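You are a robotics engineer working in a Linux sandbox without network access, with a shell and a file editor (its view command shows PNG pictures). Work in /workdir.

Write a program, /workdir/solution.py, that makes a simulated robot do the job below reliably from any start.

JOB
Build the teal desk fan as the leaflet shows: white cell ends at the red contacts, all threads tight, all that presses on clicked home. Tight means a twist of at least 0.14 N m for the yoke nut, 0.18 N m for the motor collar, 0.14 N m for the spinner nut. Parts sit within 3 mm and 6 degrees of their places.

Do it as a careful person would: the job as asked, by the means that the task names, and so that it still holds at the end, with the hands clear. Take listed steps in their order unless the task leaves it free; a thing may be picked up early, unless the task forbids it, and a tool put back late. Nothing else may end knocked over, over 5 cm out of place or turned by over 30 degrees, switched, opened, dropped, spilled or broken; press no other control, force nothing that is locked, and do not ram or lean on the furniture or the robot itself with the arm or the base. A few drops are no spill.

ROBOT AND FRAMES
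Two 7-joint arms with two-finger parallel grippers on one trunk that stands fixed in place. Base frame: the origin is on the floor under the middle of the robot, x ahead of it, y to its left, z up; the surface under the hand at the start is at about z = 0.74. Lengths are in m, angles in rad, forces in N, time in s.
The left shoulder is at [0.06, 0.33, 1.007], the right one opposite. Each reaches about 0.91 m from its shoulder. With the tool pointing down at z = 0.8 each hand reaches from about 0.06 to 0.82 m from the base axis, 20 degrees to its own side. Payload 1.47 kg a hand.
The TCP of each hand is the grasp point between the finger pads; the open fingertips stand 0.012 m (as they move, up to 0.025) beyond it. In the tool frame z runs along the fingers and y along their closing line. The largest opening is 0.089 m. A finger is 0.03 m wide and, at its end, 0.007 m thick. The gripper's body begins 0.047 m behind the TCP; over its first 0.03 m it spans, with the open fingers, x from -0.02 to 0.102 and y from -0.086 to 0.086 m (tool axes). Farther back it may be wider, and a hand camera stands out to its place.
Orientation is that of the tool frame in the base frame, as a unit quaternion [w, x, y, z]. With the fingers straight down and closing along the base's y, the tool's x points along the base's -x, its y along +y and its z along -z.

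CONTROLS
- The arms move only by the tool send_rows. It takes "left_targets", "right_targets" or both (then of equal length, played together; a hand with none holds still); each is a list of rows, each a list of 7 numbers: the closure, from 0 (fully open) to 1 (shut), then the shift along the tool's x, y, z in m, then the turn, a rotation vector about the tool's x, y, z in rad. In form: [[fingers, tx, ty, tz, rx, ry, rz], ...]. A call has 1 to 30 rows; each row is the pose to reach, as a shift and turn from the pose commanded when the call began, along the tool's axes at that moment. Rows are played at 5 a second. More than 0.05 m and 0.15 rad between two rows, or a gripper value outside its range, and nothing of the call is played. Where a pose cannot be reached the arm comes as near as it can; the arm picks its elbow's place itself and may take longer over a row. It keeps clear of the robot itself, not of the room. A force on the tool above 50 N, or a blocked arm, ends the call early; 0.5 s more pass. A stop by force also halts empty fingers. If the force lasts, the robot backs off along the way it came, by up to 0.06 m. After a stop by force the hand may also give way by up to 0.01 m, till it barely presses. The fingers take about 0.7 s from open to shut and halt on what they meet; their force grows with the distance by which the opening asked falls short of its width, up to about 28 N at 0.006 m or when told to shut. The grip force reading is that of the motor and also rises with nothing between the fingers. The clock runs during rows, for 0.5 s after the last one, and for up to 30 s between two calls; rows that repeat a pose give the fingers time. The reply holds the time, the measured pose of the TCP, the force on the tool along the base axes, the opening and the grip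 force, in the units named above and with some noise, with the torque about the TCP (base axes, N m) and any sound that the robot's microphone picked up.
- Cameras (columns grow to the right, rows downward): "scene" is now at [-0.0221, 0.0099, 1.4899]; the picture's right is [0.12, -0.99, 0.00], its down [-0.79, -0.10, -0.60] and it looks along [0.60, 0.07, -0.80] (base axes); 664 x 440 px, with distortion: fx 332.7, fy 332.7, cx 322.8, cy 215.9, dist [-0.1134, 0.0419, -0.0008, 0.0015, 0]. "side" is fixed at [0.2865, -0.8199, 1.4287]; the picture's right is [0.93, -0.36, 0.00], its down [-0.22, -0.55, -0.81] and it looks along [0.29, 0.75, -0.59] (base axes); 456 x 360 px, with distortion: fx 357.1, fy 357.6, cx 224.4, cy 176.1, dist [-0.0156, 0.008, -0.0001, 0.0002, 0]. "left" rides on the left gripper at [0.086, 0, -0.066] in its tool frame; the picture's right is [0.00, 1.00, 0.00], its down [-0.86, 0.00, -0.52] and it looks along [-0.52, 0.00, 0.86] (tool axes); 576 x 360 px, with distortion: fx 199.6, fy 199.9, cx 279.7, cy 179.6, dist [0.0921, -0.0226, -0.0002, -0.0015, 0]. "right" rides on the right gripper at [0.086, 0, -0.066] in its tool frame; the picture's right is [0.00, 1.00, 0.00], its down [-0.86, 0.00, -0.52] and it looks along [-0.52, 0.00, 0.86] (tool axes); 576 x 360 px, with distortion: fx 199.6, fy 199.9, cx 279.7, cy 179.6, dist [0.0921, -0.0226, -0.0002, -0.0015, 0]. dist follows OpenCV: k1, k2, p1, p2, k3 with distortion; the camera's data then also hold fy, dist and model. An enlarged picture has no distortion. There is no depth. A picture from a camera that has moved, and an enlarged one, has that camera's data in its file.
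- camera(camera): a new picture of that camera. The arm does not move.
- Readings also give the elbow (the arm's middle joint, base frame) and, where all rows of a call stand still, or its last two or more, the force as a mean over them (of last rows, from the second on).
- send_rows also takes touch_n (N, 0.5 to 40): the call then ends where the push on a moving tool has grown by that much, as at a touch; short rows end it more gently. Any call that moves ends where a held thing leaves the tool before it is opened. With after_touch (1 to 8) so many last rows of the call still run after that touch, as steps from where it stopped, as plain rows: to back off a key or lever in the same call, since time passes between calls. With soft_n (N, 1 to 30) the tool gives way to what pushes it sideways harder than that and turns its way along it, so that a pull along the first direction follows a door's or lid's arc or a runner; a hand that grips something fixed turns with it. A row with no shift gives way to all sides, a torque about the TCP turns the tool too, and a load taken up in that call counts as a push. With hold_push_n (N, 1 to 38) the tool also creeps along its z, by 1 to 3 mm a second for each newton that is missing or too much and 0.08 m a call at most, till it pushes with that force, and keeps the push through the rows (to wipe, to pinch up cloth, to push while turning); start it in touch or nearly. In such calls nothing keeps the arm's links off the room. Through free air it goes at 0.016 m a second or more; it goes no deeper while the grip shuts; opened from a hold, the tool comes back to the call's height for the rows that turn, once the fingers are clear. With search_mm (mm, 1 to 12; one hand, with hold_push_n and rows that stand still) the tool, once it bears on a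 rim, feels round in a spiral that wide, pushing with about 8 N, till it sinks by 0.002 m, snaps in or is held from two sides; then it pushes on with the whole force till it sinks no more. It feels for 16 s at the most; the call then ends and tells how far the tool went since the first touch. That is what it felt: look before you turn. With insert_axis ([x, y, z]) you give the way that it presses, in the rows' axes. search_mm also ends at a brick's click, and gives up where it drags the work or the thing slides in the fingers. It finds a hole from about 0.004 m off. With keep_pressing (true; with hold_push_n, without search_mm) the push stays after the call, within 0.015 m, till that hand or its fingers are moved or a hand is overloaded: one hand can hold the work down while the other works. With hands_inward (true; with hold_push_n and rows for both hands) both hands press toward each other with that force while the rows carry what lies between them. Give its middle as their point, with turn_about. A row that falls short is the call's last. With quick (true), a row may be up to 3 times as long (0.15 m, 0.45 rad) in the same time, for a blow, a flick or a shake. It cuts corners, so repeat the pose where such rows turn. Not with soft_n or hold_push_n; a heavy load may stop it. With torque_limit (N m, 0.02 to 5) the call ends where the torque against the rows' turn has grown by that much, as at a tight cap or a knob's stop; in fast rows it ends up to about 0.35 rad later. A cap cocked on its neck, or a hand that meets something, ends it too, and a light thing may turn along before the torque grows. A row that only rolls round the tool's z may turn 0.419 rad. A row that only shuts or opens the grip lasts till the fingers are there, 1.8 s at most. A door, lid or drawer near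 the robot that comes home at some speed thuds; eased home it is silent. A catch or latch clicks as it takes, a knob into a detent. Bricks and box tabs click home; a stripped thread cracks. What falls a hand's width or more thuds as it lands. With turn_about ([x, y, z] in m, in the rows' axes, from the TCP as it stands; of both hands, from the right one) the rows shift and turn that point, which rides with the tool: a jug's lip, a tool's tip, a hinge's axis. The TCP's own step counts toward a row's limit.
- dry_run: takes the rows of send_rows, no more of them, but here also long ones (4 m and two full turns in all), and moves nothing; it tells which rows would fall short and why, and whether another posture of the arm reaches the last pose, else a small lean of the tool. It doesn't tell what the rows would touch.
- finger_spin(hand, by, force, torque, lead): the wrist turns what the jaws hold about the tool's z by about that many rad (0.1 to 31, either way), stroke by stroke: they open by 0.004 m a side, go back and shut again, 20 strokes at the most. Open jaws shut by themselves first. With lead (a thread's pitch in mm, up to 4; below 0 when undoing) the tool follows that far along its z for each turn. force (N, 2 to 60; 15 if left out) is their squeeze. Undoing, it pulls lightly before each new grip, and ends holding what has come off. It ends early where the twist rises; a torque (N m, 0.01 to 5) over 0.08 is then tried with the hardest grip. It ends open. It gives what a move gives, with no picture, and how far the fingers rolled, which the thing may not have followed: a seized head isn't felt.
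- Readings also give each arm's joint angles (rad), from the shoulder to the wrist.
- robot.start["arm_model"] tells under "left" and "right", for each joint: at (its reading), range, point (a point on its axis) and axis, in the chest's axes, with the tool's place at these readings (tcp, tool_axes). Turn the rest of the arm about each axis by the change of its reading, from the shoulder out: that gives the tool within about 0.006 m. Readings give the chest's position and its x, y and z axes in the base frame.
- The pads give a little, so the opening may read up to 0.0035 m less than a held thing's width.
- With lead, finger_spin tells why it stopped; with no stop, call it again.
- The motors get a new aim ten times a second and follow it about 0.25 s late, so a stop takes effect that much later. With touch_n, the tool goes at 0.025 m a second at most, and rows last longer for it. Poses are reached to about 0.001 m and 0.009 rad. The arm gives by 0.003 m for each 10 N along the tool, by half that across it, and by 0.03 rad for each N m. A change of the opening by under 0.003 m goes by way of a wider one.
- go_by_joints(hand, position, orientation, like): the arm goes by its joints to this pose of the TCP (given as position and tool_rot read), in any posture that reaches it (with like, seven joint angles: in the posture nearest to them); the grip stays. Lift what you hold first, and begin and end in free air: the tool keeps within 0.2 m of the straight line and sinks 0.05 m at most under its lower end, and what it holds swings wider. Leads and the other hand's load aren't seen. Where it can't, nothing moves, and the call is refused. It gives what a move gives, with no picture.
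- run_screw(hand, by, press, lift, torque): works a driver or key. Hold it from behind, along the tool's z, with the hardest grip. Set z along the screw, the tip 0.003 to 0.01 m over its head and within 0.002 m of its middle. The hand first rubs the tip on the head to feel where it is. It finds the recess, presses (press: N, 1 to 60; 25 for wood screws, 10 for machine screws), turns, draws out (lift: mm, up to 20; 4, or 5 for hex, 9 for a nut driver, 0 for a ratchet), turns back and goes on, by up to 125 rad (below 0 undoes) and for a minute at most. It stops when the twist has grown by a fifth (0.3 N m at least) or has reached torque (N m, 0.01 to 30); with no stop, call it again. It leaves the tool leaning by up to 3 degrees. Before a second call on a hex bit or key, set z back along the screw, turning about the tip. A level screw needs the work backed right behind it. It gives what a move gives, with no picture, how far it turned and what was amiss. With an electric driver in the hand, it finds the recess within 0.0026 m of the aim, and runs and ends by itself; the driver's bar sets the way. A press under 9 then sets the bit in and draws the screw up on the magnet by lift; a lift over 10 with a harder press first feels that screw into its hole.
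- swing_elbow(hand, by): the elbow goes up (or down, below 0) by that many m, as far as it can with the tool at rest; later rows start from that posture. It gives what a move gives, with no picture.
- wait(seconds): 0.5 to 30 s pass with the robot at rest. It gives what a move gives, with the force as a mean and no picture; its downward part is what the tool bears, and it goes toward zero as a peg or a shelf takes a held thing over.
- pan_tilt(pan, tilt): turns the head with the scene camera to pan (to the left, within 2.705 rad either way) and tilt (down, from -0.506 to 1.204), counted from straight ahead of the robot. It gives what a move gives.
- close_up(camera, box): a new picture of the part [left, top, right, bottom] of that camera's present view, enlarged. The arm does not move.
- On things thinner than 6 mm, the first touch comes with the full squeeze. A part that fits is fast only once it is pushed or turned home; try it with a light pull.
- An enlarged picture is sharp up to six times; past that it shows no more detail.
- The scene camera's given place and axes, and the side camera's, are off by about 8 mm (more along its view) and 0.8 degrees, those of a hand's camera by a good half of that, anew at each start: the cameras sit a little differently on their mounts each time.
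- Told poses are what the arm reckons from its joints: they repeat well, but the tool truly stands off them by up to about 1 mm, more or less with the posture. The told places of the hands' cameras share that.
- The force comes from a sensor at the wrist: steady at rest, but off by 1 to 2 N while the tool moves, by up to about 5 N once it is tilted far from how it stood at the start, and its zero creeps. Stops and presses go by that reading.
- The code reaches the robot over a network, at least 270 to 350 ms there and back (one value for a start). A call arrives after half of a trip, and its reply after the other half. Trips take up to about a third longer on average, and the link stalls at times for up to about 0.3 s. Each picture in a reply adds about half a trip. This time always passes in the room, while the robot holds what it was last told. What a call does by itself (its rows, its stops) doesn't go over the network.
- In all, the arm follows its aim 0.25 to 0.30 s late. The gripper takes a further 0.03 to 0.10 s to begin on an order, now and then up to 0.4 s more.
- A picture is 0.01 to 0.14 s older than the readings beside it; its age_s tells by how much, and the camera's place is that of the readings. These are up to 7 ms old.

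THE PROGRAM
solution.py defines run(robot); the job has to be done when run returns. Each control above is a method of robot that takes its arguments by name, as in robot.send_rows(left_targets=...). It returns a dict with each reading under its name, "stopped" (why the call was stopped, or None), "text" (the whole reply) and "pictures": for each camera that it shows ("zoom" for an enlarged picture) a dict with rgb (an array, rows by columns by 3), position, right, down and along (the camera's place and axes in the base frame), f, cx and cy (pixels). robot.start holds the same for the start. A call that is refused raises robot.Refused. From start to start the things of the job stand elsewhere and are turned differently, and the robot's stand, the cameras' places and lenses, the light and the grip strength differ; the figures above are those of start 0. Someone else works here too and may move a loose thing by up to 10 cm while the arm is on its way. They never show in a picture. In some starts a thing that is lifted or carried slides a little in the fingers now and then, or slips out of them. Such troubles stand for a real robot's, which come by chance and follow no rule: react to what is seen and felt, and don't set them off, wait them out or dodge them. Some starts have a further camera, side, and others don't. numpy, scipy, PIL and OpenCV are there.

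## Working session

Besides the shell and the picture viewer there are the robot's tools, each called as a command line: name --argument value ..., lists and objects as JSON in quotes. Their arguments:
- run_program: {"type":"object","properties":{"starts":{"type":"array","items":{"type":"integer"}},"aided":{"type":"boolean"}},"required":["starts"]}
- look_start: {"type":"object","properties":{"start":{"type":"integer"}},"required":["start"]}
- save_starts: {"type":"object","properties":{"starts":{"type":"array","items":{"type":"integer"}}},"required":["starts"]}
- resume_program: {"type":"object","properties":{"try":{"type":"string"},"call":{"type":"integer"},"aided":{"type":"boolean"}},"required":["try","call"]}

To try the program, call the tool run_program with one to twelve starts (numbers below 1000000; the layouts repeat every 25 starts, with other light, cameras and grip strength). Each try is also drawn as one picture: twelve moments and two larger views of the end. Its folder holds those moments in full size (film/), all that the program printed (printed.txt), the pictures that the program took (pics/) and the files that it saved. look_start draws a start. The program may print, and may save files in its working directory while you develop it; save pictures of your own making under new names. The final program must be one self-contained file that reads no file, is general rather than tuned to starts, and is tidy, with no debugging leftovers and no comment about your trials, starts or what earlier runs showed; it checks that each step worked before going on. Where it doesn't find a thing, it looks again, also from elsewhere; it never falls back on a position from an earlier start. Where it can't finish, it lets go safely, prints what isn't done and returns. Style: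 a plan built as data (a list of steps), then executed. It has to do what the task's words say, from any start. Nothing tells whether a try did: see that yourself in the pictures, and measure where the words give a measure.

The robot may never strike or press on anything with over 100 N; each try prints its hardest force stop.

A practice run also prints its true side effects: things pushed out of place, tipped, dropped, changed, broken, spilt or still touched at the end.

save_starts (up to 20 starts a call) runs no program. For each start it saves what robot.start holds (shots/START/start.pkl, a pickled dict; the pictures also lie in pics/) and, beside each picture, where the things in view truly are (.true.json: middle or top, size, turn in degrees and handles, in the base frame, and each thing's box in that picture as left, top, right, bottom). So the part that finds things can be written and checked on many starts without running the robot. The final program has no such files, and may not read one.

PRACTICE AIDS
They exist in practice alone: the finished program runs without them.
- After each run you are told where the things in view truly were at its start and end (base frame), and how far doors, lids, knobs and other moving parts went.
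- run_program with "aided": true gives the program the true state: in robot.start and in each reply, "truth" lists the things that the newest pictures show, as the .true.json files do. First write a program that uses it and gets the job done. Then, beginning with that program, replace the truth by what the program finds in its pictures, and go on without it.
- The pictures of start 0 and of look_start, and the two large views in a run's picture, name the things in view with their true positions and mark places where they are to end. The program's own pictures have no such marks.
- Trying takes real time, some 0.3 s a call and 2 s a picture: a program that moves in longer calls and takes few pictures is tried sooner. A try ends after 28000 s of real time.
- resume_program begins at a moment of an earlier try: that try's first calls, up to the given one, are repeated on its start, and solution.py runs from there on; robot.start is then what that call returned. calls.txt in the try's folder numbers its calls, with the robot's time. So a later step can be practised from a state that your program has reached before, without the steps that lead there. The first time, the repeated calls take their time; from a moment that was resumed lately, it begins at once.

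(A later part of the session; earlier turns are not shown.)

```bash
cd /workdir; ls; ls src dev; wc -l src/*.py; ls runs | tail -20
```

```text
dev
pics
runs
shots
solution.py
src
start0
v
dev:
base.py
build.py
cal3.pkl
chroma.py
ck.py
hooks.py
kin.py
lay.py
leaf.py
lib.py
meas.py
mont.py
px.py
rect.py
rep.py
room.py
servo.py
show.py
sub.py
t.py
tab.py
tcal.py
tdet.py
tik.py
tsurvey.py
tune.py
x1.py
x2.py
x_reach.py
xlib.py

src:
arm.py
builder.py
detect.py
eyes.py
geom.py
grips.py
handler.py
parts.py
picture.py
shape.py
world.py
   241 src/arm.py
   382 src/builder.py
   210 src/detect.py
   205 src/eyes.py
    94 src/geom.py
   120 src/grips.py
   382 src/handler.py
   130 src/parts.py
   194 src/picture.py
   189 src/shape.py
   118 src/world.py
  2265 total
009_start0
009_start1
009_start3
009_start4
010_start0
010_start1
010_start3
010_start4
011_start0
012_start0
013_start0
014_start2
014_start5
014_start6
014_start7
015_start7
016_start2
016_start4
016_start5
016_start7
```

```bash
cd /workdir/src; cat builder.py
```

```text
# --------------------------------------------------------------------------
# Building the fan
# --------------------------------------------------------------------------

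SEATED = 3 * MM
SQUARE = math.radians(1.0)
MISSES = [np.array([x, y, 0]) * MM for x, y in ((0, 0), (0, 0), (1, 0), (-1, 0), (0, 1), (0, -1), (1, 1), (-1, -1))]


@dataclass(frozen=True)
class Thread:
    """A nut first bears start above its place and is down after about so many turns; the hand turns by stroke."""
    start: float = 0.0
    turns: float = 0.0
    stroke: float = 0.0
    torque: float = 0.0


@dataclass(frozen=True, eq=False)
class Step:
    """What is done with which part, the part that it goes on, and its place there.

    It first meets its host entry above that place. From view (back, up) the hand's camera sees both.
    It is pressed with up to force; to let go, each finger opens by spare. The camera keeps to the given sides.
    """
    title: str
    action: str
    shape: Shape = None
    host: str = None
    place: np.ndarray = None
    entry: float = 0.0
    view: tuple = (0.0, 0.03)
    force: float = 4.0
    click: bool = False
    spare: float = 4 * MM
    thread: Thread = Thread()
    sides: tuple = None


class Builder(Handler):
    def __init__(self, robot):
        super().__init__(robot)
        self.robot, self.done = robot, set()

    def carry_out(self, step):
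        """Tries a step, afresh after any trouble; tells whether it is done."""
        for _ in range(8):
            try:
                if self.done:
                    self.recover(step)
                getattr(self, step.action)(step)
            except (Trouble, self.robot.Refused) as trouble:
                print(f"{step.title}: {trouble}")
                trace("TROUBLE", trouble)
            if step in self.done:
                return True
        return False

    def recover(self, step):
        """Frees the hands and finds what is lost."""
        for arm in self.arms:
            if arm.held:
                self.set_down(arm, self.resting_place(arm))
            self.open_up(arm)
        for part in self.world.parts.values():
            if part.pose is None and (part.shape is step.shape or not part.sought):
                part.sought = all(arm.calibrated for arm in self.arms)
                if not self.find(part) and part.shape is step.shape:
                    raise Trouble(f"the {part.name} is nowhere to be seen")

    def clear_hands(self):
        """Puts down what a hand holds, and takes the hands away."""
        for arm in self.arms:
            for _ in range(3):
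                try:
                    if arm.held:
                        self.set_down(arm, self.resting_place(arm))
                    self.park(arm)
                    break
                except (Trouble, self.robot.Refused) as trouble:
                    print(f"clearing the {arm.side} hand: {trouble}")

    # Getting ready

    def survey(self, step):
        self.world.bench = flat(0.62, 0, TABLE_Z)
        for arm in self.arms:
            self.check(arm, arm.swing(arm.rest))
        self.eyes.find_bench()
        self.eyes.survey()
        self.done.add(step)

    def in_the_way(self, base, T):
        box = np.array([[BASE.corners.min(0), BASE.corners.max(0)]])
        return [part for part, gap in self.world.gaps(T, box, [base]).items() if gap + part.doubt < 0.022]

    def choose_site(self, base):
        """A place for the base that both arms reach, away from the bench's edge and with little on it."""
        def cost(T):
            edge = apply(inv(self.world.bench), T[:3, 3])[0] - BENCH.corners[:, 0].min()
            things = sum(100 if part.shape is RACK else 1 for part in self.in_the_way(base, T))
            return things + 25 * max(0, 0.19 - edge) + 60 * norm((T[:3, 3] - (0.41, 0, TABLE_Z)) * (1, 1.3, 1)) ** 2

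        return min((flat(*place, -math.pi / 2) for place in grid((0.41, 0, TABLE_Z), 0.12, 0.015)), key=cost)

    def set_up(self, step):
        """Stands the base where both hands can work on it."""
        base = self.world.parts["base"]
        first, second = sorted(self.arms, key=lambda arm: norm(arm.shoulder - base.middle))
        if not first.calibrated:
            self.calibrate(first, base)
        if norm(base.pose[:3, 3] - self.site) > 0.02 or abs(yaw_of(base.pose) + math.pi / 2) > 0.1:
            T = self.choose_site(base)
            self.site = T[:3, 3]
            trace("site", self.site, [part.name for part in self.in_the_way(base, T)])
            if not second.calibrated and second.sign * base.middle[1] > -0.1:
                self.calibrate(second, base)
            for part in self.in_the_way(base, T):
                self.fetch(part)
            self.set_down(self.bring(step, T), T)
        for arm in self.arms:
            if not arm.calibrated:
                self.calibrate(arm, base)
        base.fitted = True
        self.done.add(step)

    # Bringing a part

    def placings(self, arm, step, hold, width, T):
        """Costs and poses like T at which a hand can put a part so held, cheapest first."""
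        found, alike = [], [part for part in self.world.loose() if part.shape is step.shape]
        for like in likenesses(step.shape, T):
            tool = like @ inv(hold)
            if step.sides and min(abs(wrap(yaw_of(inv(T) @ tool) - math.radians(side))) for side in step.sides) > 0.14:
                continue
            joints = arm.solve(tool)
            if joints is not None:
                room = self.world.room(arm, tool, min(OPEN, width + 4 * MM), alike)
                if min(distance + (thing.doubt if thing else FAR) for thing, distance in room.items()) > -0.5 * MM:
                    found.append((0.1 * joints[6] ** 2 + 0.3 * abs(yaw_of(tool)), like))
        return sorted(found, key=lambda item: item[0])

    def fitting_grasps(self, parts, step, T):
        """Grasps with an upright hand after which the part can be put at T."""
        costs = {}
        upright = [part for part in parts if not toppled(part.pose)]
        for grasp in self.reachable(upright, functools.partial(named_grasps, grips=FITTING_GRIPS[step.shape])):
            arm, key = grasp.arm, (grasp.arm, grasp.hold.tobytes())
            if key not in costs:
                costs[key] = [cost for cost, _ in self.placings(arm, step, grasp.hold, grasp.width, T)]
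            if costs[key]:
                grasp.cost += costs[key][0] + 0.5 * (norm(arm.pose[:3, 3] - arm.rest[:3, 3]) < 0.02)
                yield grasp

    def bring(self, step, T):
        """Picks up the step's part so that it can be put at T, after fetching it or standing it up if need be."""
        for _ in range(7):
            parts = [part for part in self.world.loose() if part.shape is step.shape]
            arm = self.pick(lambda: self.fitting_grasps(parts, step, T))
            if arm:
                return arm
            part = min(parts, key=lambda part: toppled(part.pose) + min(norm(part.middle - arm.shoulder) for arm in self.arms))
            if not (toppled(part.pose) and self.stand_up(part)):
                self.fetch(part)
        raise Trouble(f"the {step.title} cannot be taken up")

    # Putting a part in

    def sight_up(self, arm, step):
        """Looks at the part in the hand and at its place; gives the part's pose at that place."""
        part, host = arm.held, self.world.parts[step.host]
        placings = self.placings(arm, step, arm.hold, arm.width, host.pose @ step.place)
        if not placings:
            raise Trouble(f"the {part.name} is not held so that it can be put in")
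        like = placings[0][1]
        place = inv(host.pose) @ like
        self.travel(arm, like @ inv(arm.hold) @ pose((-step.view[0], 0, -step.entry - step.view[1])))
        self.feel(arm)
        picture = arm.photo(bounds(host.shape, host.pose, 10 * MM))
        picture.screen(part.shape, arm.pose @ arm.hold)
        sight = self.eyes.locate(host, picture)
        if sight.agreement < AGREED - 0.1:
            self.set_down(arm, self.resting_place(arm))
            self.park(arm)
            self.eyes.find_fan()
            raise Trouble(f"the {host.name} is not where it was")
        self.world.move_fan(host, sight.pose)
        return host.pose @ place

    def offers(self, step):
        """Lowers the step's part onto its place; each further time it is lifted and aimed anew."""
        arm = self.bring(step, self.world.parts[step.host].pose @ step.place)
        for miss in MISSES:
            T = self.sight_up(arm, step) @ flat(yaw=step.thread.stroke / 2)
            goal = shifted(T @ inv(arm.hold), miss)
            above = raised(goal, step.entry + 0.6 * step.view[1])
            self.check(arm, arm.follow(above, raised(goal, step.entry + 4 * MM)))
            arm.tare()
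            heights = [step.thread.start + k * MM for k in (5.7, 4.2, 3.2, 2.2)]
            reply = arm.follow(*(raised(goal, h) for h in heights if h < step.entry + 4 * MM), touch_n=3, step=2 * MM)
            trace("lower", (arm.pose - goal)[:3, 3] * 1000, arm.force, arm.sounds, reply["stopped"])
            self.check_hold(arm, reply)
            yield arm, T, goal
            trace("NOT HOME", (arm.pose - goal)[2, 3] * 1000, arm.sounds)
            self.check(arm, arm.follow(raised(arm.aim, (above - arm.aim)[2, 3])))
        raise Trouble(f"the {arm.held.name} does not go home")

    def press(self, arm, goal, force, click=False):
        """Presses down little by little, up to a force or a click; gives the height above the goal."""
        for _ in range(60):
            height = (arm.pose - goal)[2, 3]
            if arm.push > force or height < -SEATED or click and arm.clicked and height < SEATED:
                break
            self.check(arm, arm.follow(raised(arm.aim, -0.7 * MM - 0.1 * MM * max(0, arm.push))))
            trace("press", (arm.aim - goal)[2, 3] * 1000, (arm.pose - goal)[:3, 3] * 1000, arm.force, arm.sounds)
        trace("height", height * 1000)
        return height

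    def holds_fast(self, arm):
        """Tries with a light pull whether the part has caught."""
        here = arm.eased
        arm.follow(*[raised(here, 2.5 * MM)] * 3)
        fast = arm.push < -2.2
        trace("pull", arm.push, (arm.pose - here)[2, 3] * 1000, arm.sounds)
        arm.follow(here)
        return fast

    def finish(self, arm, step, T):
        """Lets go of the part at T and looks that it has stayed there."""
        part = arm.held
        arm.follow(arm.eased)
        part.fitted = True
        self.done.add(step)
        self.let_go(arm, T, step.spare)
        sight = self.eyes.locate(part, arm.photo(bounds(part.shape, T, 15 * MM)))
        trace("after", part.name, twist(inv(self.world.parts[step.host].pose) @ sight.pose) * 1000, arm.sounds)
        if sight.agreement > AGREED and norm((sight.pose - T)[:3, 3]) < 5 * MM:
            part.pose = sight.pose
        elif sight.agreement < AGREED - 0.25:
            self.done.remove(step)
            part.lose()
            raise Trouble(f"the {part.name} has not stayed in its place")

    def put_in(self, step):
        """Lays a part into its place, and presses it until it clicks if it is one that does."""
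        for arm, T, goal in self.offers(step):
            height = self.press(arm, goal, step.force, step.click)
            if height < SEATED and (arm.clicked or self.holds_fast(arm) if step.click else height > -SEATED):
                return self.finish(arm, step, T)

    # Threads

    def stroke(self, arm, T, angle):
        """Turns the nut in the hand about the axis of T; tells how far it went before the twist rose."""
        start, axis = arm.aim, pose(np.r_[T[:2, 3], 0])
        on_axis = norm((T - start)[:2, 3]) < 0.1 * MM and tilt_of(start @ DOWN) < 1e-4
        turns = [angle] if on_axis else np.linspace(0, angle, int(angle / 0.13) + 2)[1:]
        reply = arm.follow(*(axis @ flat(yaw=-turn) @ inv(axis) @ start for turn in turns), torque_limit=0.09)
        trace("stroke", angle, (arm.pose @ arm.hold - T)[:3, 3] * 1000, arm.force, arm.twist, arm.gap * 1000, arm.sounds, reply["stopped"])
        self.check_hold(arm, reply)
        return yaw_of(inv(start) @ arm.pose) if reply["stopped"] else angle

    def grip_anew(self, arm, grip):
        """Opens the fingers, turns the hand back to the pose grip, and bears lightly on the nut again."""
        back = grip @ flat(yaw=yaw_of(inv(grip) @ arm.aim))
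        self.check_hold(arm, arm.follow(arm.eased, arm.width + 8 * MM, back, grip, 0.0, raised(grip, -1.2 * MM)))

    def tighten(self, arm, thread):
        """Turns on in small steps until the twist is safely over what is asked; tells whether it is."""
        start, wanted = arm.aim, thread.torque + 0.07
        while arm.twist < wanted and yaw_of(inv(start) @ arm.aim) < thread.stroke:
            turn = float(np.clip((wanted - arm.twist) / 2.5, 0.035, 0.1))
            self.check(arm, arm.follow(*[raised(arm.aim, -0.6 * MM * (arm.push < 6)) @ flat(yaw=turn)] * 3))
            trace("tighten", yaw_of(inv(start) @ arm.pose), arm.push, arm.twist, arm.gap * 1000, arm.sounds)
        return arm.twist > thread.torque + 0.03

    def run_down(self, arm, thread, T):
        """Turns a nut stroke by stroke, and gently where it is due to be down; tells whether it is tight."""
        grip = tool_down(*T[:2, 3], arm.pose[2, 3], heading_of(arm.aim))
        left = thread.turns * 2 * math.pi - 0.8
        while left > -(thread.turns + 1) * math.pi:
            height, angle = arm.pose[2, 3], min(left, thread.stroke) if left > 0 else thread.stroke
            turned = self.stroke(arm, T, angle)
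            left -= max(turned, 0.1)
            grip = raised(grip, arm.pose[2, 3] - height)
            self.grip_anew(arm, grip)
            if turned < angle or -0.11 < left <= 0:
                if self.tighten(arm, thread):
                    return True
                left -= thread.stroke
                self.grip_anew(arm, grip)
        return False

    def screw_on(self, step):
        """Sets a nut on its thread, runs it down and tightens it."""
        for arm, T, goal in self.offers(step):
            if self.press(arm, goal, 3) < step.thread.start + SEATED:
                if self.run_down(arm, step.thread, T):
                    return self.finish(arm, step, T)
                if self.holds_fast(arm):
                    print(f"Not done: the {step.title} is on its thread but does not get tight.")
                    return self.finish(arm, step, T)

    def yoke_askew(self, clips):
        """How far the yoke is turned on the shell, as the scene camera shows it by its clips."""
        for arm in self.arms:
            self.park(arm)
        picture = self.eyes.scene.photo(np.vstack([bounds(part.shape, part.pose, 0.01) for part in self.world.fan()]))
        shell, first, second = sights = [self.eyes.locate(part, picture) for part in (self.world.parts["shell"], *clips)]
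        if min(sight.agreement for sight in sights) < AGREED - 0.15:
            return 0.0
        x, y = (inv(shell.pose) @ (first.pose - second.pose))[:2, 3]
        return wrap(math.atan2(y, x), math.pi)

    def square_up(self, step):
        """Tightening turns the yoke in its play. The fingers, shutting round a clip, bring it back."""
        yoke, clips = self.world.parts["yoke"].pose, [part for part in self.world.fan() if part.shape is CLIP]
        for _ in range(3):
            askew = self.yoke_askew(clips)
            trace("askew", math.degrees(askew))
            if abs(askew) < SQUARE:
                break
            grasps = self.reachable(clips, functools.partial(named_grasps, grips=FITTING_GRIPS[CLIP]))
            outer = [grasp for grasp in grasps if norm((grasp.tool - yoke)[:2, 3]) > norm((grasp.part.pose - yoke)[:2, 3])]
            grasp = min(outer, key=lambda grasp: grasp.cost)
            arm, clip, gap = grasp.arm, grasp.part, grasp.width + 18 * MM
            self.travel(arm, grasp.lookout)
            sight = self.eyes.locate(clip, arm.photo(bounds(CLIP, clip.pose, 0.02)))
            if sight.agreement < AGREED:
                raise Trouble(f"the {clip.name} is not where it was")
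            square = yoke @ flat(yaw=-askew) @ inv(yoke) @ sight.pose
            tool, clip.pose = square @ inv(clip.pose) @ grasp.tool, square
            self.check(arm, arm.follow(gap, backed(tool, grasp.depth + 8 * MM)))
            if not arm.follow(tool, touch_n=5)["stopped"]:
                arm.follow(grasp.width - 3 * MM, tool, tool)
                trace("squared", arm.gap * 1000, arm.force, arm.sounds)
            self.check(arm, arm.follow(gap, backed(tool, grasp.depth + 0.025)))
        self.done.add(step)


# --------------------------------------------------------------------------
# The plan, in the leaflet's order
# --------------------------------------------------------------------------

PLAN = [
    Step("survey of the bench", "survey"),
    Step("base", "set_up", BASE),
    *(Step("weight", "put_in", WEIGHT, "base", flat_mm(51.8 * k, 14, 4), 8 * MM, spare=1.7 * MM) for k in BOTH),
    *(Step("cell", "put_in", CELL, "base", flat_mm(0, y, 7.6), 14 * MM, force=22, click=True, spare=1.7 * MM)
      for y in CELL_ROWS),
    Step("dial board", "put_in", BOARD, "base", flat_mm(0, -42, 8), 6 * MM, force=14, click=True),
    Step("shell", "put_in", SHELL, "base", flat_mm(0, 0, 7), 37 * MM, (0.09, 0.03), force=14, click=True),
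    *(Step("knob", "put_in", KNOB, "shell", flat_mm(22 * k, -42, 28), 13 * MM, force=6, click=True) for k in BOTH),
    Step("yoke", "put_in", YOKE, "shell", flat_mm(0, 14, 27.3), 24 * MM),
    Step("yoke nut", "screw_on", NUT, "shell", flat_mm(0, 14, 32.9), 18 * MM, sides=(90, 270),
         thread=Thread(start=8 * MM, turns=6, stroke=1.7, torque=0.14)),
    Step("drum", "put_in", DRUM, "yoke", flat_mm(0, 0, 65.8), 47 * MM, (0.05, 0.02)),
    *(Step("clip", "put_in", CLIP, "yoke", flat_mm(76 * k, 0, 105.5), 9 * MM, force=10, click=True) for k in BOTH),
    Step("motor", "put_in", MOTOR, "drum", flat_mm(0, 0, 3.5), 18 * MM, (0.0, 0.04)),
    Step("motor collar", "screw_on", COLLAR, "motor", flat_mm(0, 0, 9.8), 46 * MM, (0.02, 0.02),
         thread=Thread(start=6.5 * MM, turns=3, stroke=2.8, torque=0.18)),
    Step("impeller", "put_in", IMPELLER, "motor", flat_mm(0, 0, 27.5), 29 * MM, (0.06, 0.03)),
    Step("spinner nut", "screw_on", SPINNER, "motor", flat_mm(0, 0, 46.5), 10 * MM,
         thread=Thread(start=5.5 * MM, turns=6, stroke=2.8, torque=0.14)),
    Step("yoke square on the shell", "square_up"),
    Step("grille", "put_in", GRILLE, "drum", flat_mm(0, 0, 47.5), 18 * MM, (0.07, 0.03), force=14, click=True),
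    Step("cap", "put_in", CAP, "grille", flat_mm(0, 0, 26.2), 7 * MM, force=10, click=True),
]


def run(robot):
    builder = Builder(robot)
    try:
        for step in PLAN:
            if not builder.carry_out(step):
                break
    finally:
        builder.clear_hands()
        missing = [step.title for step in PLAN if step not in builder.done]
        print("Not done: " + ", ".join(missing) + "." if missing else "All steps are done.")
```

```bash
cd /workdir/src; cat handler.py
```

```text
# --------------------------------------------------------------------------
# Handling: getting about, picking up, setting down
# --------------------------------------------------------------------------

LEANS = np.radians((0, 15, 26, 33, 38, 42, 46, 53))
SKEWS = (-45, -38, -30, -22, -15, -7, 7, 15, 22, 30, 38, 45)
RIGHTING_LEANS = np.radians((-33, 57))


class Handler:
    def __init__(self, robot):
        self.world = World()
        self.eyes = Eyes(robot, self.world)
        self.arms = [Arm(robot, "left"), Arm(robot, "right")]
        self.site = np.array([0.41, 0.0, TABLE_Z])

    # Getting about

    @staticmethod
    def lifted(arm, T, level):
        """The pose raised to a level, and drawn in as far as the arm needs."""
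        T = raised(T, max(0.0, level - T[2, 3]))
        inward = (arm.shoulder - T[:3, 3]) * (1, 1, 0)
        for k in range(20):
            if arm.solve(shifted(T, inward * 0.02 * k)) is not None:
                return shifted(T, inward * 0.02 * k)
        return None

    def passable(self, arm, start, end, need):
        """Whether the way by the joints from start to end keeps clear of everything."""
        load, but = ((arm.held.shape, arm.hold), [arm.held]) if arm.held else (None, [])
        first, last = (self.world.room(arm, arm.links(q)[0], arm.gap, but, load, q) for q in (start, end))
        count = int(max(np.abs(end - start)[:6].max() / 0.035, abs(end[6] - start[6]) / 0.15)) + 2
        for q in np.linspace(start, end, count + 1)[1:-1]:
            for thing, distance in self.world.room(arm, arm.links(q)[0], arm.gap, but, load, q).items():
                if distance < max(0, min(need, first.get(thing, FAR) - 1.5 * MM, last.get(thing, FAR) - 1.5 * MM)):
                    return False
        return True

    def route(self, arm, goal, need):
        for level in (0, 0.83, 0.86, 0.89, 0.92, 0.95, 0.98, 1.02, 1.06, 1.12, 1.2):
            up, over = (self.lifted(arm, T, level) if level > T[2, 3] + 0.01 else None for T in (arm.pose, goal))
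            for stops in ([over], [up], [up, over]) if level else ([],):
                if any(T is None or self.room_now(arm, T) < need for T in stops):
                    continue
                joints = [arm.joints] + [arm.solve(T) for T in stops + [goal]]
                if all(self.passable(arm, a, b, need) for a, b in zip(joints, joints[1:])):
                    return stops + [goal]
        return None

    def room_now(self, arm, T, gap=None):
        load, but = ((arm.held.shape, arm.hold), [arm.held]) if arm.held else (None, [])
        return self.world.least_room(arm, T, gap or arm.gap, but, load)

    def draw_clear(self, arm):
        """Lifts a hand straight up from between things."""
        heights = np.arange(0, 0.14, 0.015)
        height = next((h for h in heights if self.room_now(arm, raised(arm.aim, h)) > 8 * MM), 0)
        if height:
            self.check(arm, arm.follow(raised(arm.aim, height)))

    def open_up(self, arm):
        """Opens an empty hand fully if there is room."""
        if not arm.held and arm.closure and self.room_now(arm, arm.pose, OPEN) > 8 * MM:
            arm.follow(OPEN)

    def travel(self, arm, goal):
        """Brings a hand to a pose in free air by a clear way, with the other arm out of its way."""
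        for other in self.arms:
            if other is not arm and goal is not arm.rest:
                self.park(other)
        if arm.solve(goal) is None:
            raise Trouble(f"the {arm.side} arm cannot reach its next place")
        self.draw_clear(arm)
        stops = self.route(arm, goal, 0.02) or self.route(arm, goal, 0.008)
        if not stops:
            raise Trouble(f"the {arm.side} arm has no clear way")
        for T in stops:
            self.check(arm, arm.swing(T))
        self.open_up(arm)

    def park(self, arm):
        if norm(arm.pose[:3, 3] - arm.rest[:3, 3]) > 0.02:
            self.travel(arm, arm.rest)

    @staticmethod
    def check_hold(arm, reply):
        """Raises Trouble if the part has left the hand."""
        if arm.held and (arm.gap < arm.width - 4.5 * MM or "left the tool" in str(reply["stopped"])):
            part, arm.held = arm.held, None
            part.lose(arm.pose[:3, 3])
            raise Trouble(f"the {part.name} has slipped out of the fingers")

    def check(self, arm, reply):
        """Raises Trouble if the part has left the hand or a move was cut short."""
        self.check_hold(arm, reply)
        if reply["stopped"]:
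            raise Trouble(f"the {arm.side} arm was stopped: {reply['stopped']}")

    # The hand cameras

    def calibrate(self, arm, part):
        pictures = []
        self.park(next(other for other in self.arms if other is not arm))
        toward = math.atan2(*(part.middle - arm.shoulder)[1::-1])
        for roll, ahead, aside in ((-2.4, 0.05, 0.0), (-0.8, 0.02, 0.05), (0.8, 0.07, -0.05), (2.4, 0.03, 0.0)):
            T = tool_down(*part.middle[:2], TABLE_Z + 0.14, toward + roll * arm.sign) @ pose((ahead - 0.05, aside, 0))
            views = (self.lifted(arm, T, TABLE_Z + height) for height in (0.14, 0.17, 0.2))
            T = next((T for T in views if T is not None and self.world.least_room(arm, T, OPEN) > 0.015), None)
            if T is not None:
                self.travel(arm, T)
                pictures.append(arm.photo(bounds(part.shape, part.pose, part.doubt + 0.015)))
        self.eyes.calibrate(arm, part, pictures)
        self.eyes.glance(arm, arm.photo(), [part])

    # Picking up

    def reachable(self, parts, grasps):
        """Those of grasps(arm, part) that an arm can reach, whatever stands in their way."""
        for arm, part in itertools.product(self.arms, parts):
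            for grasp in grasps(arm, part) if arm.sign * part.middle[1] > -0.14 and arm.calibrated else ():
                joints = arm.solve(grasp.tool)
                lookout = None if joints is None else arm.solve(grasp.lookout)
                if lookout is not None and abs(joints[6] - lookout[6]) < 1 and grasp.width + grasp.slack < OPEN:
                    grasp.cost += 0.1 * joints[6] ** 2 + 0.3 * abs(joints[4]) + 5 * max(0, 0.8 - joints[3])
                    grasp.cost += 2 * norm(grasp.tool[:2, 3] - arm.shoulder[:2])
                    yield grasp

    def hindrances(self, grasp):
        """What is in the way of a grasp; sets how far the fingers open for it, and adds the cost of a tight fit."""
        arm, part = grasp.arm, grasp.part
        for spare, cost in ((8 * MM, 0.0), (4 * MM, 0.5), (2.2 * MM, 1.5)):
            grasp.gap = min(OPEN, grasp.width + grasp.slack + 2 * spare)
            rooms = [self.world.room(arm, backed(grasp.tool, back), grasp.gap) for back in (0, 0.025, 0.05)]
            rooms.append(self.world.room(arm, grasp.lookout, OPEN))
            rooms.append(self.world.room(arm, raised(grasp.tool, 0.02), grasp.width, [part]))
            least = {thing: min(room.get(thing, FAR) for room in rooms) for thing in set().union(*rooms)}
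            least[part] = least.get(part, FAR) + part.doubt + 2 * MM
            least[None] += 0.0 if least[None] < 3 * MM else FAR
            if part.shape is CELL:
                least[self.world.parts["rack"]] = least.get(self.world.parts["rack"], FAR) + self.world.parts["rack"].doubt + 2 * MM
            blocking = {thing for thing, distance in least.items() if distance < 2 * MM}
            if not blocking:
                grasp.cost += cost + 1.5 * ramp(min(d for thing, d in least.items() if thing is not part), 0.015, 0)
                break
        return blocking

    def best_grasp(self, grasps):
        best = None
        for grasp in sorted(grasps, key=lambda grasp: grasp.cost):
            if best and grasp.cost >= best.cost:
                break
            if not self.hindrances(grasp) and (not best or grasp.cost < best.cost):
                best = grasp
        return best

    def look_at(self, arm, part):
        """Measures a loose part from where the hand is."""
        picture = arm.photo(bounds(part.shape, part.pose, part.doubt + 0.035))
        sight = self.eyes.spot(part, picture, 1.5 * part.doubt + 8 * MM, any_way=part.unsure)
        part.unsure = False
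        if sight.score < LIKELY - 0.1 * part.aslant:
            part.lose()
            raise Trouble(f"the {part.name} is not where it was seen")
        self.eyes.settle(part, sight.pose)
        self.eyes.glance(arm, picture, [part])
        if part.shape is CELL:
            part.aslant = self.world.on_rack(part.pose) or part.pose[2, 3] > TABLE_Z + 2 * MM
        if part.aslant:
            here = arm.aim
            aside = max((here @ pose((0, 0.05 * k, -0.01)) for k in BOTH), key=lambda T: self.world.least_room(arm, T, OPEN))
            self.check(arm, arm.follow(aside))
            part.pose = self.eyes.triangulate(part, [picture, arm.photo(bounds(part.shape, part.pose, 0.02))]).pose
            self.check(arm, arm.follow(here))

    def pick(self, options):
        """Picks a part up by the best of the grasps that options() gives, as seen from close by."""
        grasp = self.best_grasp(options())
        for _ in range(4):
            if grasp is None:
                return None
            arm, part, lookout = grasp.arm, grasp.part, grasp.lookout
            self.travel(arm, lookout)
            self.look_at(arm, part)
            grasps = list(options())
            for other in grasps:
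                turn = norm(rotvec(inv(lookout) @ other.tool))
                other.near = other.arm is arm and other.part is part and turn < 0.5 and norm((other.lookout - lookout)[:3, 3]) < 0.04
                other.cost += turn if other.near else 3
            grasp = self.best_grasp(grasps)
            if grasp and grasp.near:
                self.take(grasp)
                return arm
        return None

    def take(self, grasp):
        """Brings the fingers down round a part, shuts them and lifts it."""
        arm, part = grasp.arm, grasp.part
        self.check(arm, arm.follow(grasp.gap, backed(grasp.tool, grasp.depth + 8 * MM)))
        picture = self.eyes.among_others(part, arm.photo(bounds(part.shape, part.pose, 0.015)))
        sight = fit(part.shape, [picture], part.pose, on_level(part.shape, 2 * MM, 0.02, part.pose), 2 * MM)
        sight.score = score(part.shape, picture, sight)
        trace("last look", part.name, sight.score, sight.agreement, sight.share, sight.values * 1000, sight, picture, part.shape)
        if sight.agreement < 0.35:
            arm.follow(grasp.lookout, OPEN)
            part.doubt = 0.03
            raise Trouble(f"the {part.name} is no longer under the hand")
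        reply = arm.follow(grasp.tool, touch_n=7)
        if not reply["stopped"]:
            arm.follow(0.0)
        trace("shut", part.name, arm.gap * 1000, grasp.width * 1000, arm.force, reply["stopped"])
        if reply["stopped"] or not -4 * MM < arm.gap - grasp.width < grasp.slack + 1.5 * MM:
            arm.follow(grasp.gap, grasp.lookout, OPEN)
            part.doubt = 0.01
            raise Trouble(f"the fingers did not get the {part.name}")
        arm.held, arm.hold, arm.width = part, inv(arm.pose) @ grasp.tool @ grasp.hold, grasp.width
        arm.hold[1, 3] = grasp.hold[1, 3]
        part.aslant = False
        self.check(arm, arm.follow(raised(arm.aim, 0.025)))

    def feel(self, arm):
        """Looks how the part sits in the fingers, in which it may have slid."""
        part, shape = arm.held, arm.held.shape
        picture = arm.photo(bounds(shape, arm.pose @ arm.hold, 12 * MM))
        T, pads = arm.pose @ arm.hold, arm.pose @ pose((0, 0, fingertip(arm.width) - 5 * MM))
        spin = bool(shape.period)
        firm = fit(shape, [picture], T, (2 * MM, 0.3 * MM, 0.3 * MM, 0.001, 0.003, 0.004 * spin), 2 * MM, pads)
        slid = firm
        for sink in (0, 4 * MM):
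            start = shifted(T, pads[:3, 2] * sink)
            other = fit_widely(shape, picture, start, (2 * MM, 0.3 * MM, 1.5 * MM, 0.002, 0.08, 0.01 * spin), pads)
            slid = max(slid, other, key=lambda result: result.agreement)
        sight = slid if slid.agreement > firm.agreement + 0.1 else firm
        trace("held", part.name, firm.agreement, firm.values * 1000, "SLID" if sight is not firm else "free", slid.agreement,
              twist(inv(pads) @ slid.pose @ inv(T) @ pads) * 1000, sight, picture, shape)
        if sight.agreement > AGREED:
            arm.hold = inv(arm.pose) @ sight.pose

    # Finding what is lost

    def viewpoint(self, place, height, turn=0.0):
        """An arm and a pose from which its camera looks down on a place."""
        for arm in sorted(self.arms, key=lambda arm: norm(arm.shoulder - place)):
            toward = math.atan2(*(place - arm.shoulder)[1::-1]) + turn * arm.sign
            for lean, rise in itertools.product((0.35, 0.6, 0.85), (0, 0.04, 0.08, 0.14)):
                T = tool_down(*place, toward, lean)
                T = shifted(T, -T[:3, :3] @ (arm.mount[:3, 3] + arm.mount[:3, 2] * (height + rise)))
                if arm.calibrated and self.world.least_room(arm, T, OPEN) > 0.015:
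                    return arm, T
        return None, None

    def examine(self, part, sight):
        """Looks from close by whether what was seen from afar is the lost part."""
        part.pose, part.doubt = sight.pose, 8 * MM
        arm, T = self.viewpoint(part.middle, 0.16 + part.shape.radius)
        if arm is None:
            return sight.score > LIKELY
        self.travel(arm, T)
        sight = self.eyes.spot(part, arm.photo(bounds(part.shape, part.pose, 0.035)), 0.02, any_way=True)
        part.pose, part.doubt = sight.pose, 2 * MM
        return sight.score > LIKELY + 0.05

    def searches(self, part):
        """Pictures in which a lost part may show, each with the places to try in it."""
        places = self.world.places(1.5 * coarseness(part.shape))
        for arm in self.arms:
            self.park(arm)
        yield self.eyes.overview(), places
        near = self.site if part.last_seen is None else part.last_seen
        spots = sorted(self.world.places(0.19) + (0.08, 0.08, 0), key=lambda spot: norm(spot - near))
        for spot, turn in [(np.r_[near[:2], TABLE_Z], turn) for turn in (0, 1.5, -1.5)] + [(spot, 0) for spot in spots]:
            arm, T = self.viewpoint(spot, 0.28, turn)
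            if arm:
                self.travel(arm, T)
                yield arm.photo(grid(spot, 0.16, 0.04)), places[np.linalg.norm(places - spot, axis=1) < 0.2]

    def find(self, part):
        refuted = []
        for picture, places in self.searches(part):
            for sight in self.eyes.candidates(part, picture, places)[:4]:
                middle = apply(sight.pose, part.shape.middle)
                trace("candidate", part.name, sight.score, middle, tilt_of(sight.pose))
                if sight.score > 0.45 and all(norm(middle - other) > 0.015 for other in refuted):
                    if self.examine(part, sight):
                        return True
                    part.pose = None
                    refuted.append(middle)
        return False

    # Setting down

    def let_go(self, arm, T, spare=5 * MM):
        """Opens the fingers a little and draws them off the part, which is left at T."""
        part, arm.held = arm.held, None
        part.pose, part.doubt, part.pixel = T, 0.0, None
        back = fingertip(arm.width) - apply(arm.hold, part.shape.corners)[:, 2].min() + 0.025
        self.check(arm, arm.follow(min(OPEN, max(arm.width, arm.gap) + 2 * spare), backed(arm.aim, back)))
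        self.open_up(arm)

    @staticmethod
    def releasing(arm, T):
        """The tool pose that puts the held part at T, or as near above it as the hand can come."""
        tool = T @ inv(arm.hold)
        lowest = min(hand_corners(tool, gap)[:, 2].min() for gap in (arm.width, min(OPEN, arm.width + 0.01)))
        return raised(tool, max(0.0, TABLE_Z + MM - lowest))

    def set_down(self, arm, T):
        """Sets what the hand holds on the bench at T."""
        self.travel(arm, raised(self.releasing(arm, T), 0.025))
        self.feel(arm)
        tool = self.releasing(arm, T)
        self.check(arm, arm.follow(raised(tool, 0.02), raised(tool, 5 * MM)))
        arm.follow(raised(tool, -2.5 * MM), touch_n=3, step=3 * MM)
        trace("set down", (arm.pose - tool)[:3, 3] * 1000, arm.force)
        part = arm.held
        self.let_go(arm, T)
        part.doubt = 3 * MM

    def resting_place(self, arm, rest=None):
        """A free place on the bench for what the hand holds, lying like rest, from which a hand can take it again."""
        part = arm.held
        if rest is None:
            rest = arm.pose @ arm.hold
            rest = rest if toppled(rest) and part.shape is not CELL else np.eye(4)
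        rest = grounded(part.shape, rest)
        places = self.world.places(0.02)
        reach = np.linalg.norm(places[:, :2] - arm.shoulder[:2], axis=1)
        radius = np.linalg.norm(apply(rest, part.shape.corners)[:, :2], axis=1).max()
        free = self.world.free_floor(places, [part]) - radius
        off_site = np.linalg.norm(places - self.site, axis=1) - radius
        cost = np.abs(reach - 0.5) + 4 * np.maximum(0, 0.07 - free) + 3 * np.maximum(0, 0.2 - off_site)
        cost += 0.3 * np.linalg.norm(places - arm.pose[:3, 3], axis=1) + np.maximum(0, -arm.sign * places[:, 1])
        usable = (free > 0.02) & (off_site > 0.12) & (reach > 0.33) & (reach < 0.68)
        heading = heading_of(rest @ inv(arm.hold))
        for place in places[usable][np.argsort(cost[usable])][:200:2]:
            toward = math.atan2(*(place - arm.shoulder)[1::-1])
            for turn in (0, 0.5, -0.5, 1.2, -1.2):
                T = flat(*place, toward + turn - heading) @ rest
                tool = self.releasing(arm, T)
                rooms = (self.world.room(arm, at, OPEN, [part]) for at in (tool, raised(tool, 0.02), backed(tool, 0.06)))
                if all(distance > (0.015 if thing else 0) for room in rooms for thing, distance in room.items()):
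                    return T
        raise Trouble(f"there is no free place for the {part.name}")

    def stand_up(self, part):
        """Turns a toppled part back by a quarter turn, if a hand can get at it for that."""
        def grasps(arm, part):
            for grasp in toppled_grasps(arm, part, RIGHTING_LEANS):
                if grasp.tool[:3, 2] @ part.pose[:3, 2] < 0 or part.pose[2, 2] < -0.8:
                    yield grasp

        arm = self.pick(lambda: self.reachable([part], grasps))
        if arm:
            lean = max(RIGHTING_LEANS, key=lambda lean: abs(lean - lean_of(arm.pose)))
            rest = tool_down(0, 0, 0, 0, lean) @ arm.hold
            self.set_down(arm, self.resting_place(arm, rest if toppled(rest) else np.eye(4)))
            part.doubt, part.unsure = 0.01, True
        return arm

    def fetch(self, part, depth=0):
        """Brings a part that is too far off or hemmed in to a free place, after whatever is in the way."""
        def options(skews=(0,)):
            if toppled(part.pose):
                return self.reachable([part], functools.partial(toppled_grasps, leans=LEANS))
            grips = FETCHING_GRIPS[part.shape]
            return self.reachable([part], functools.partial(named_grasps, grips=grips, leans=LEANS, skews=skews))

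        arm = self.pick(options)
        if not arm:
            self.eyes.check_leaflet()
            options = functools.partial(options, (0, *SKEWS) if part.shape.period else (0, -7, 7))
            arm = self.pick(options)
        if arm:
            return self.set_down(arm, self.resting_place(arm))
        loose = set(self.world.loose()) - {part}
        blocking = [things for things in map(self.hindrances, sorted(options(), key=lambda grasp: grasp.cost)) if things <= loose]
        if not blocking or depth > 1:
            raise Trouble(f"the {part.name} cannot be reached")
        for other in min(blocking, key=len):
            self.fetch(other, depth + 1)
```

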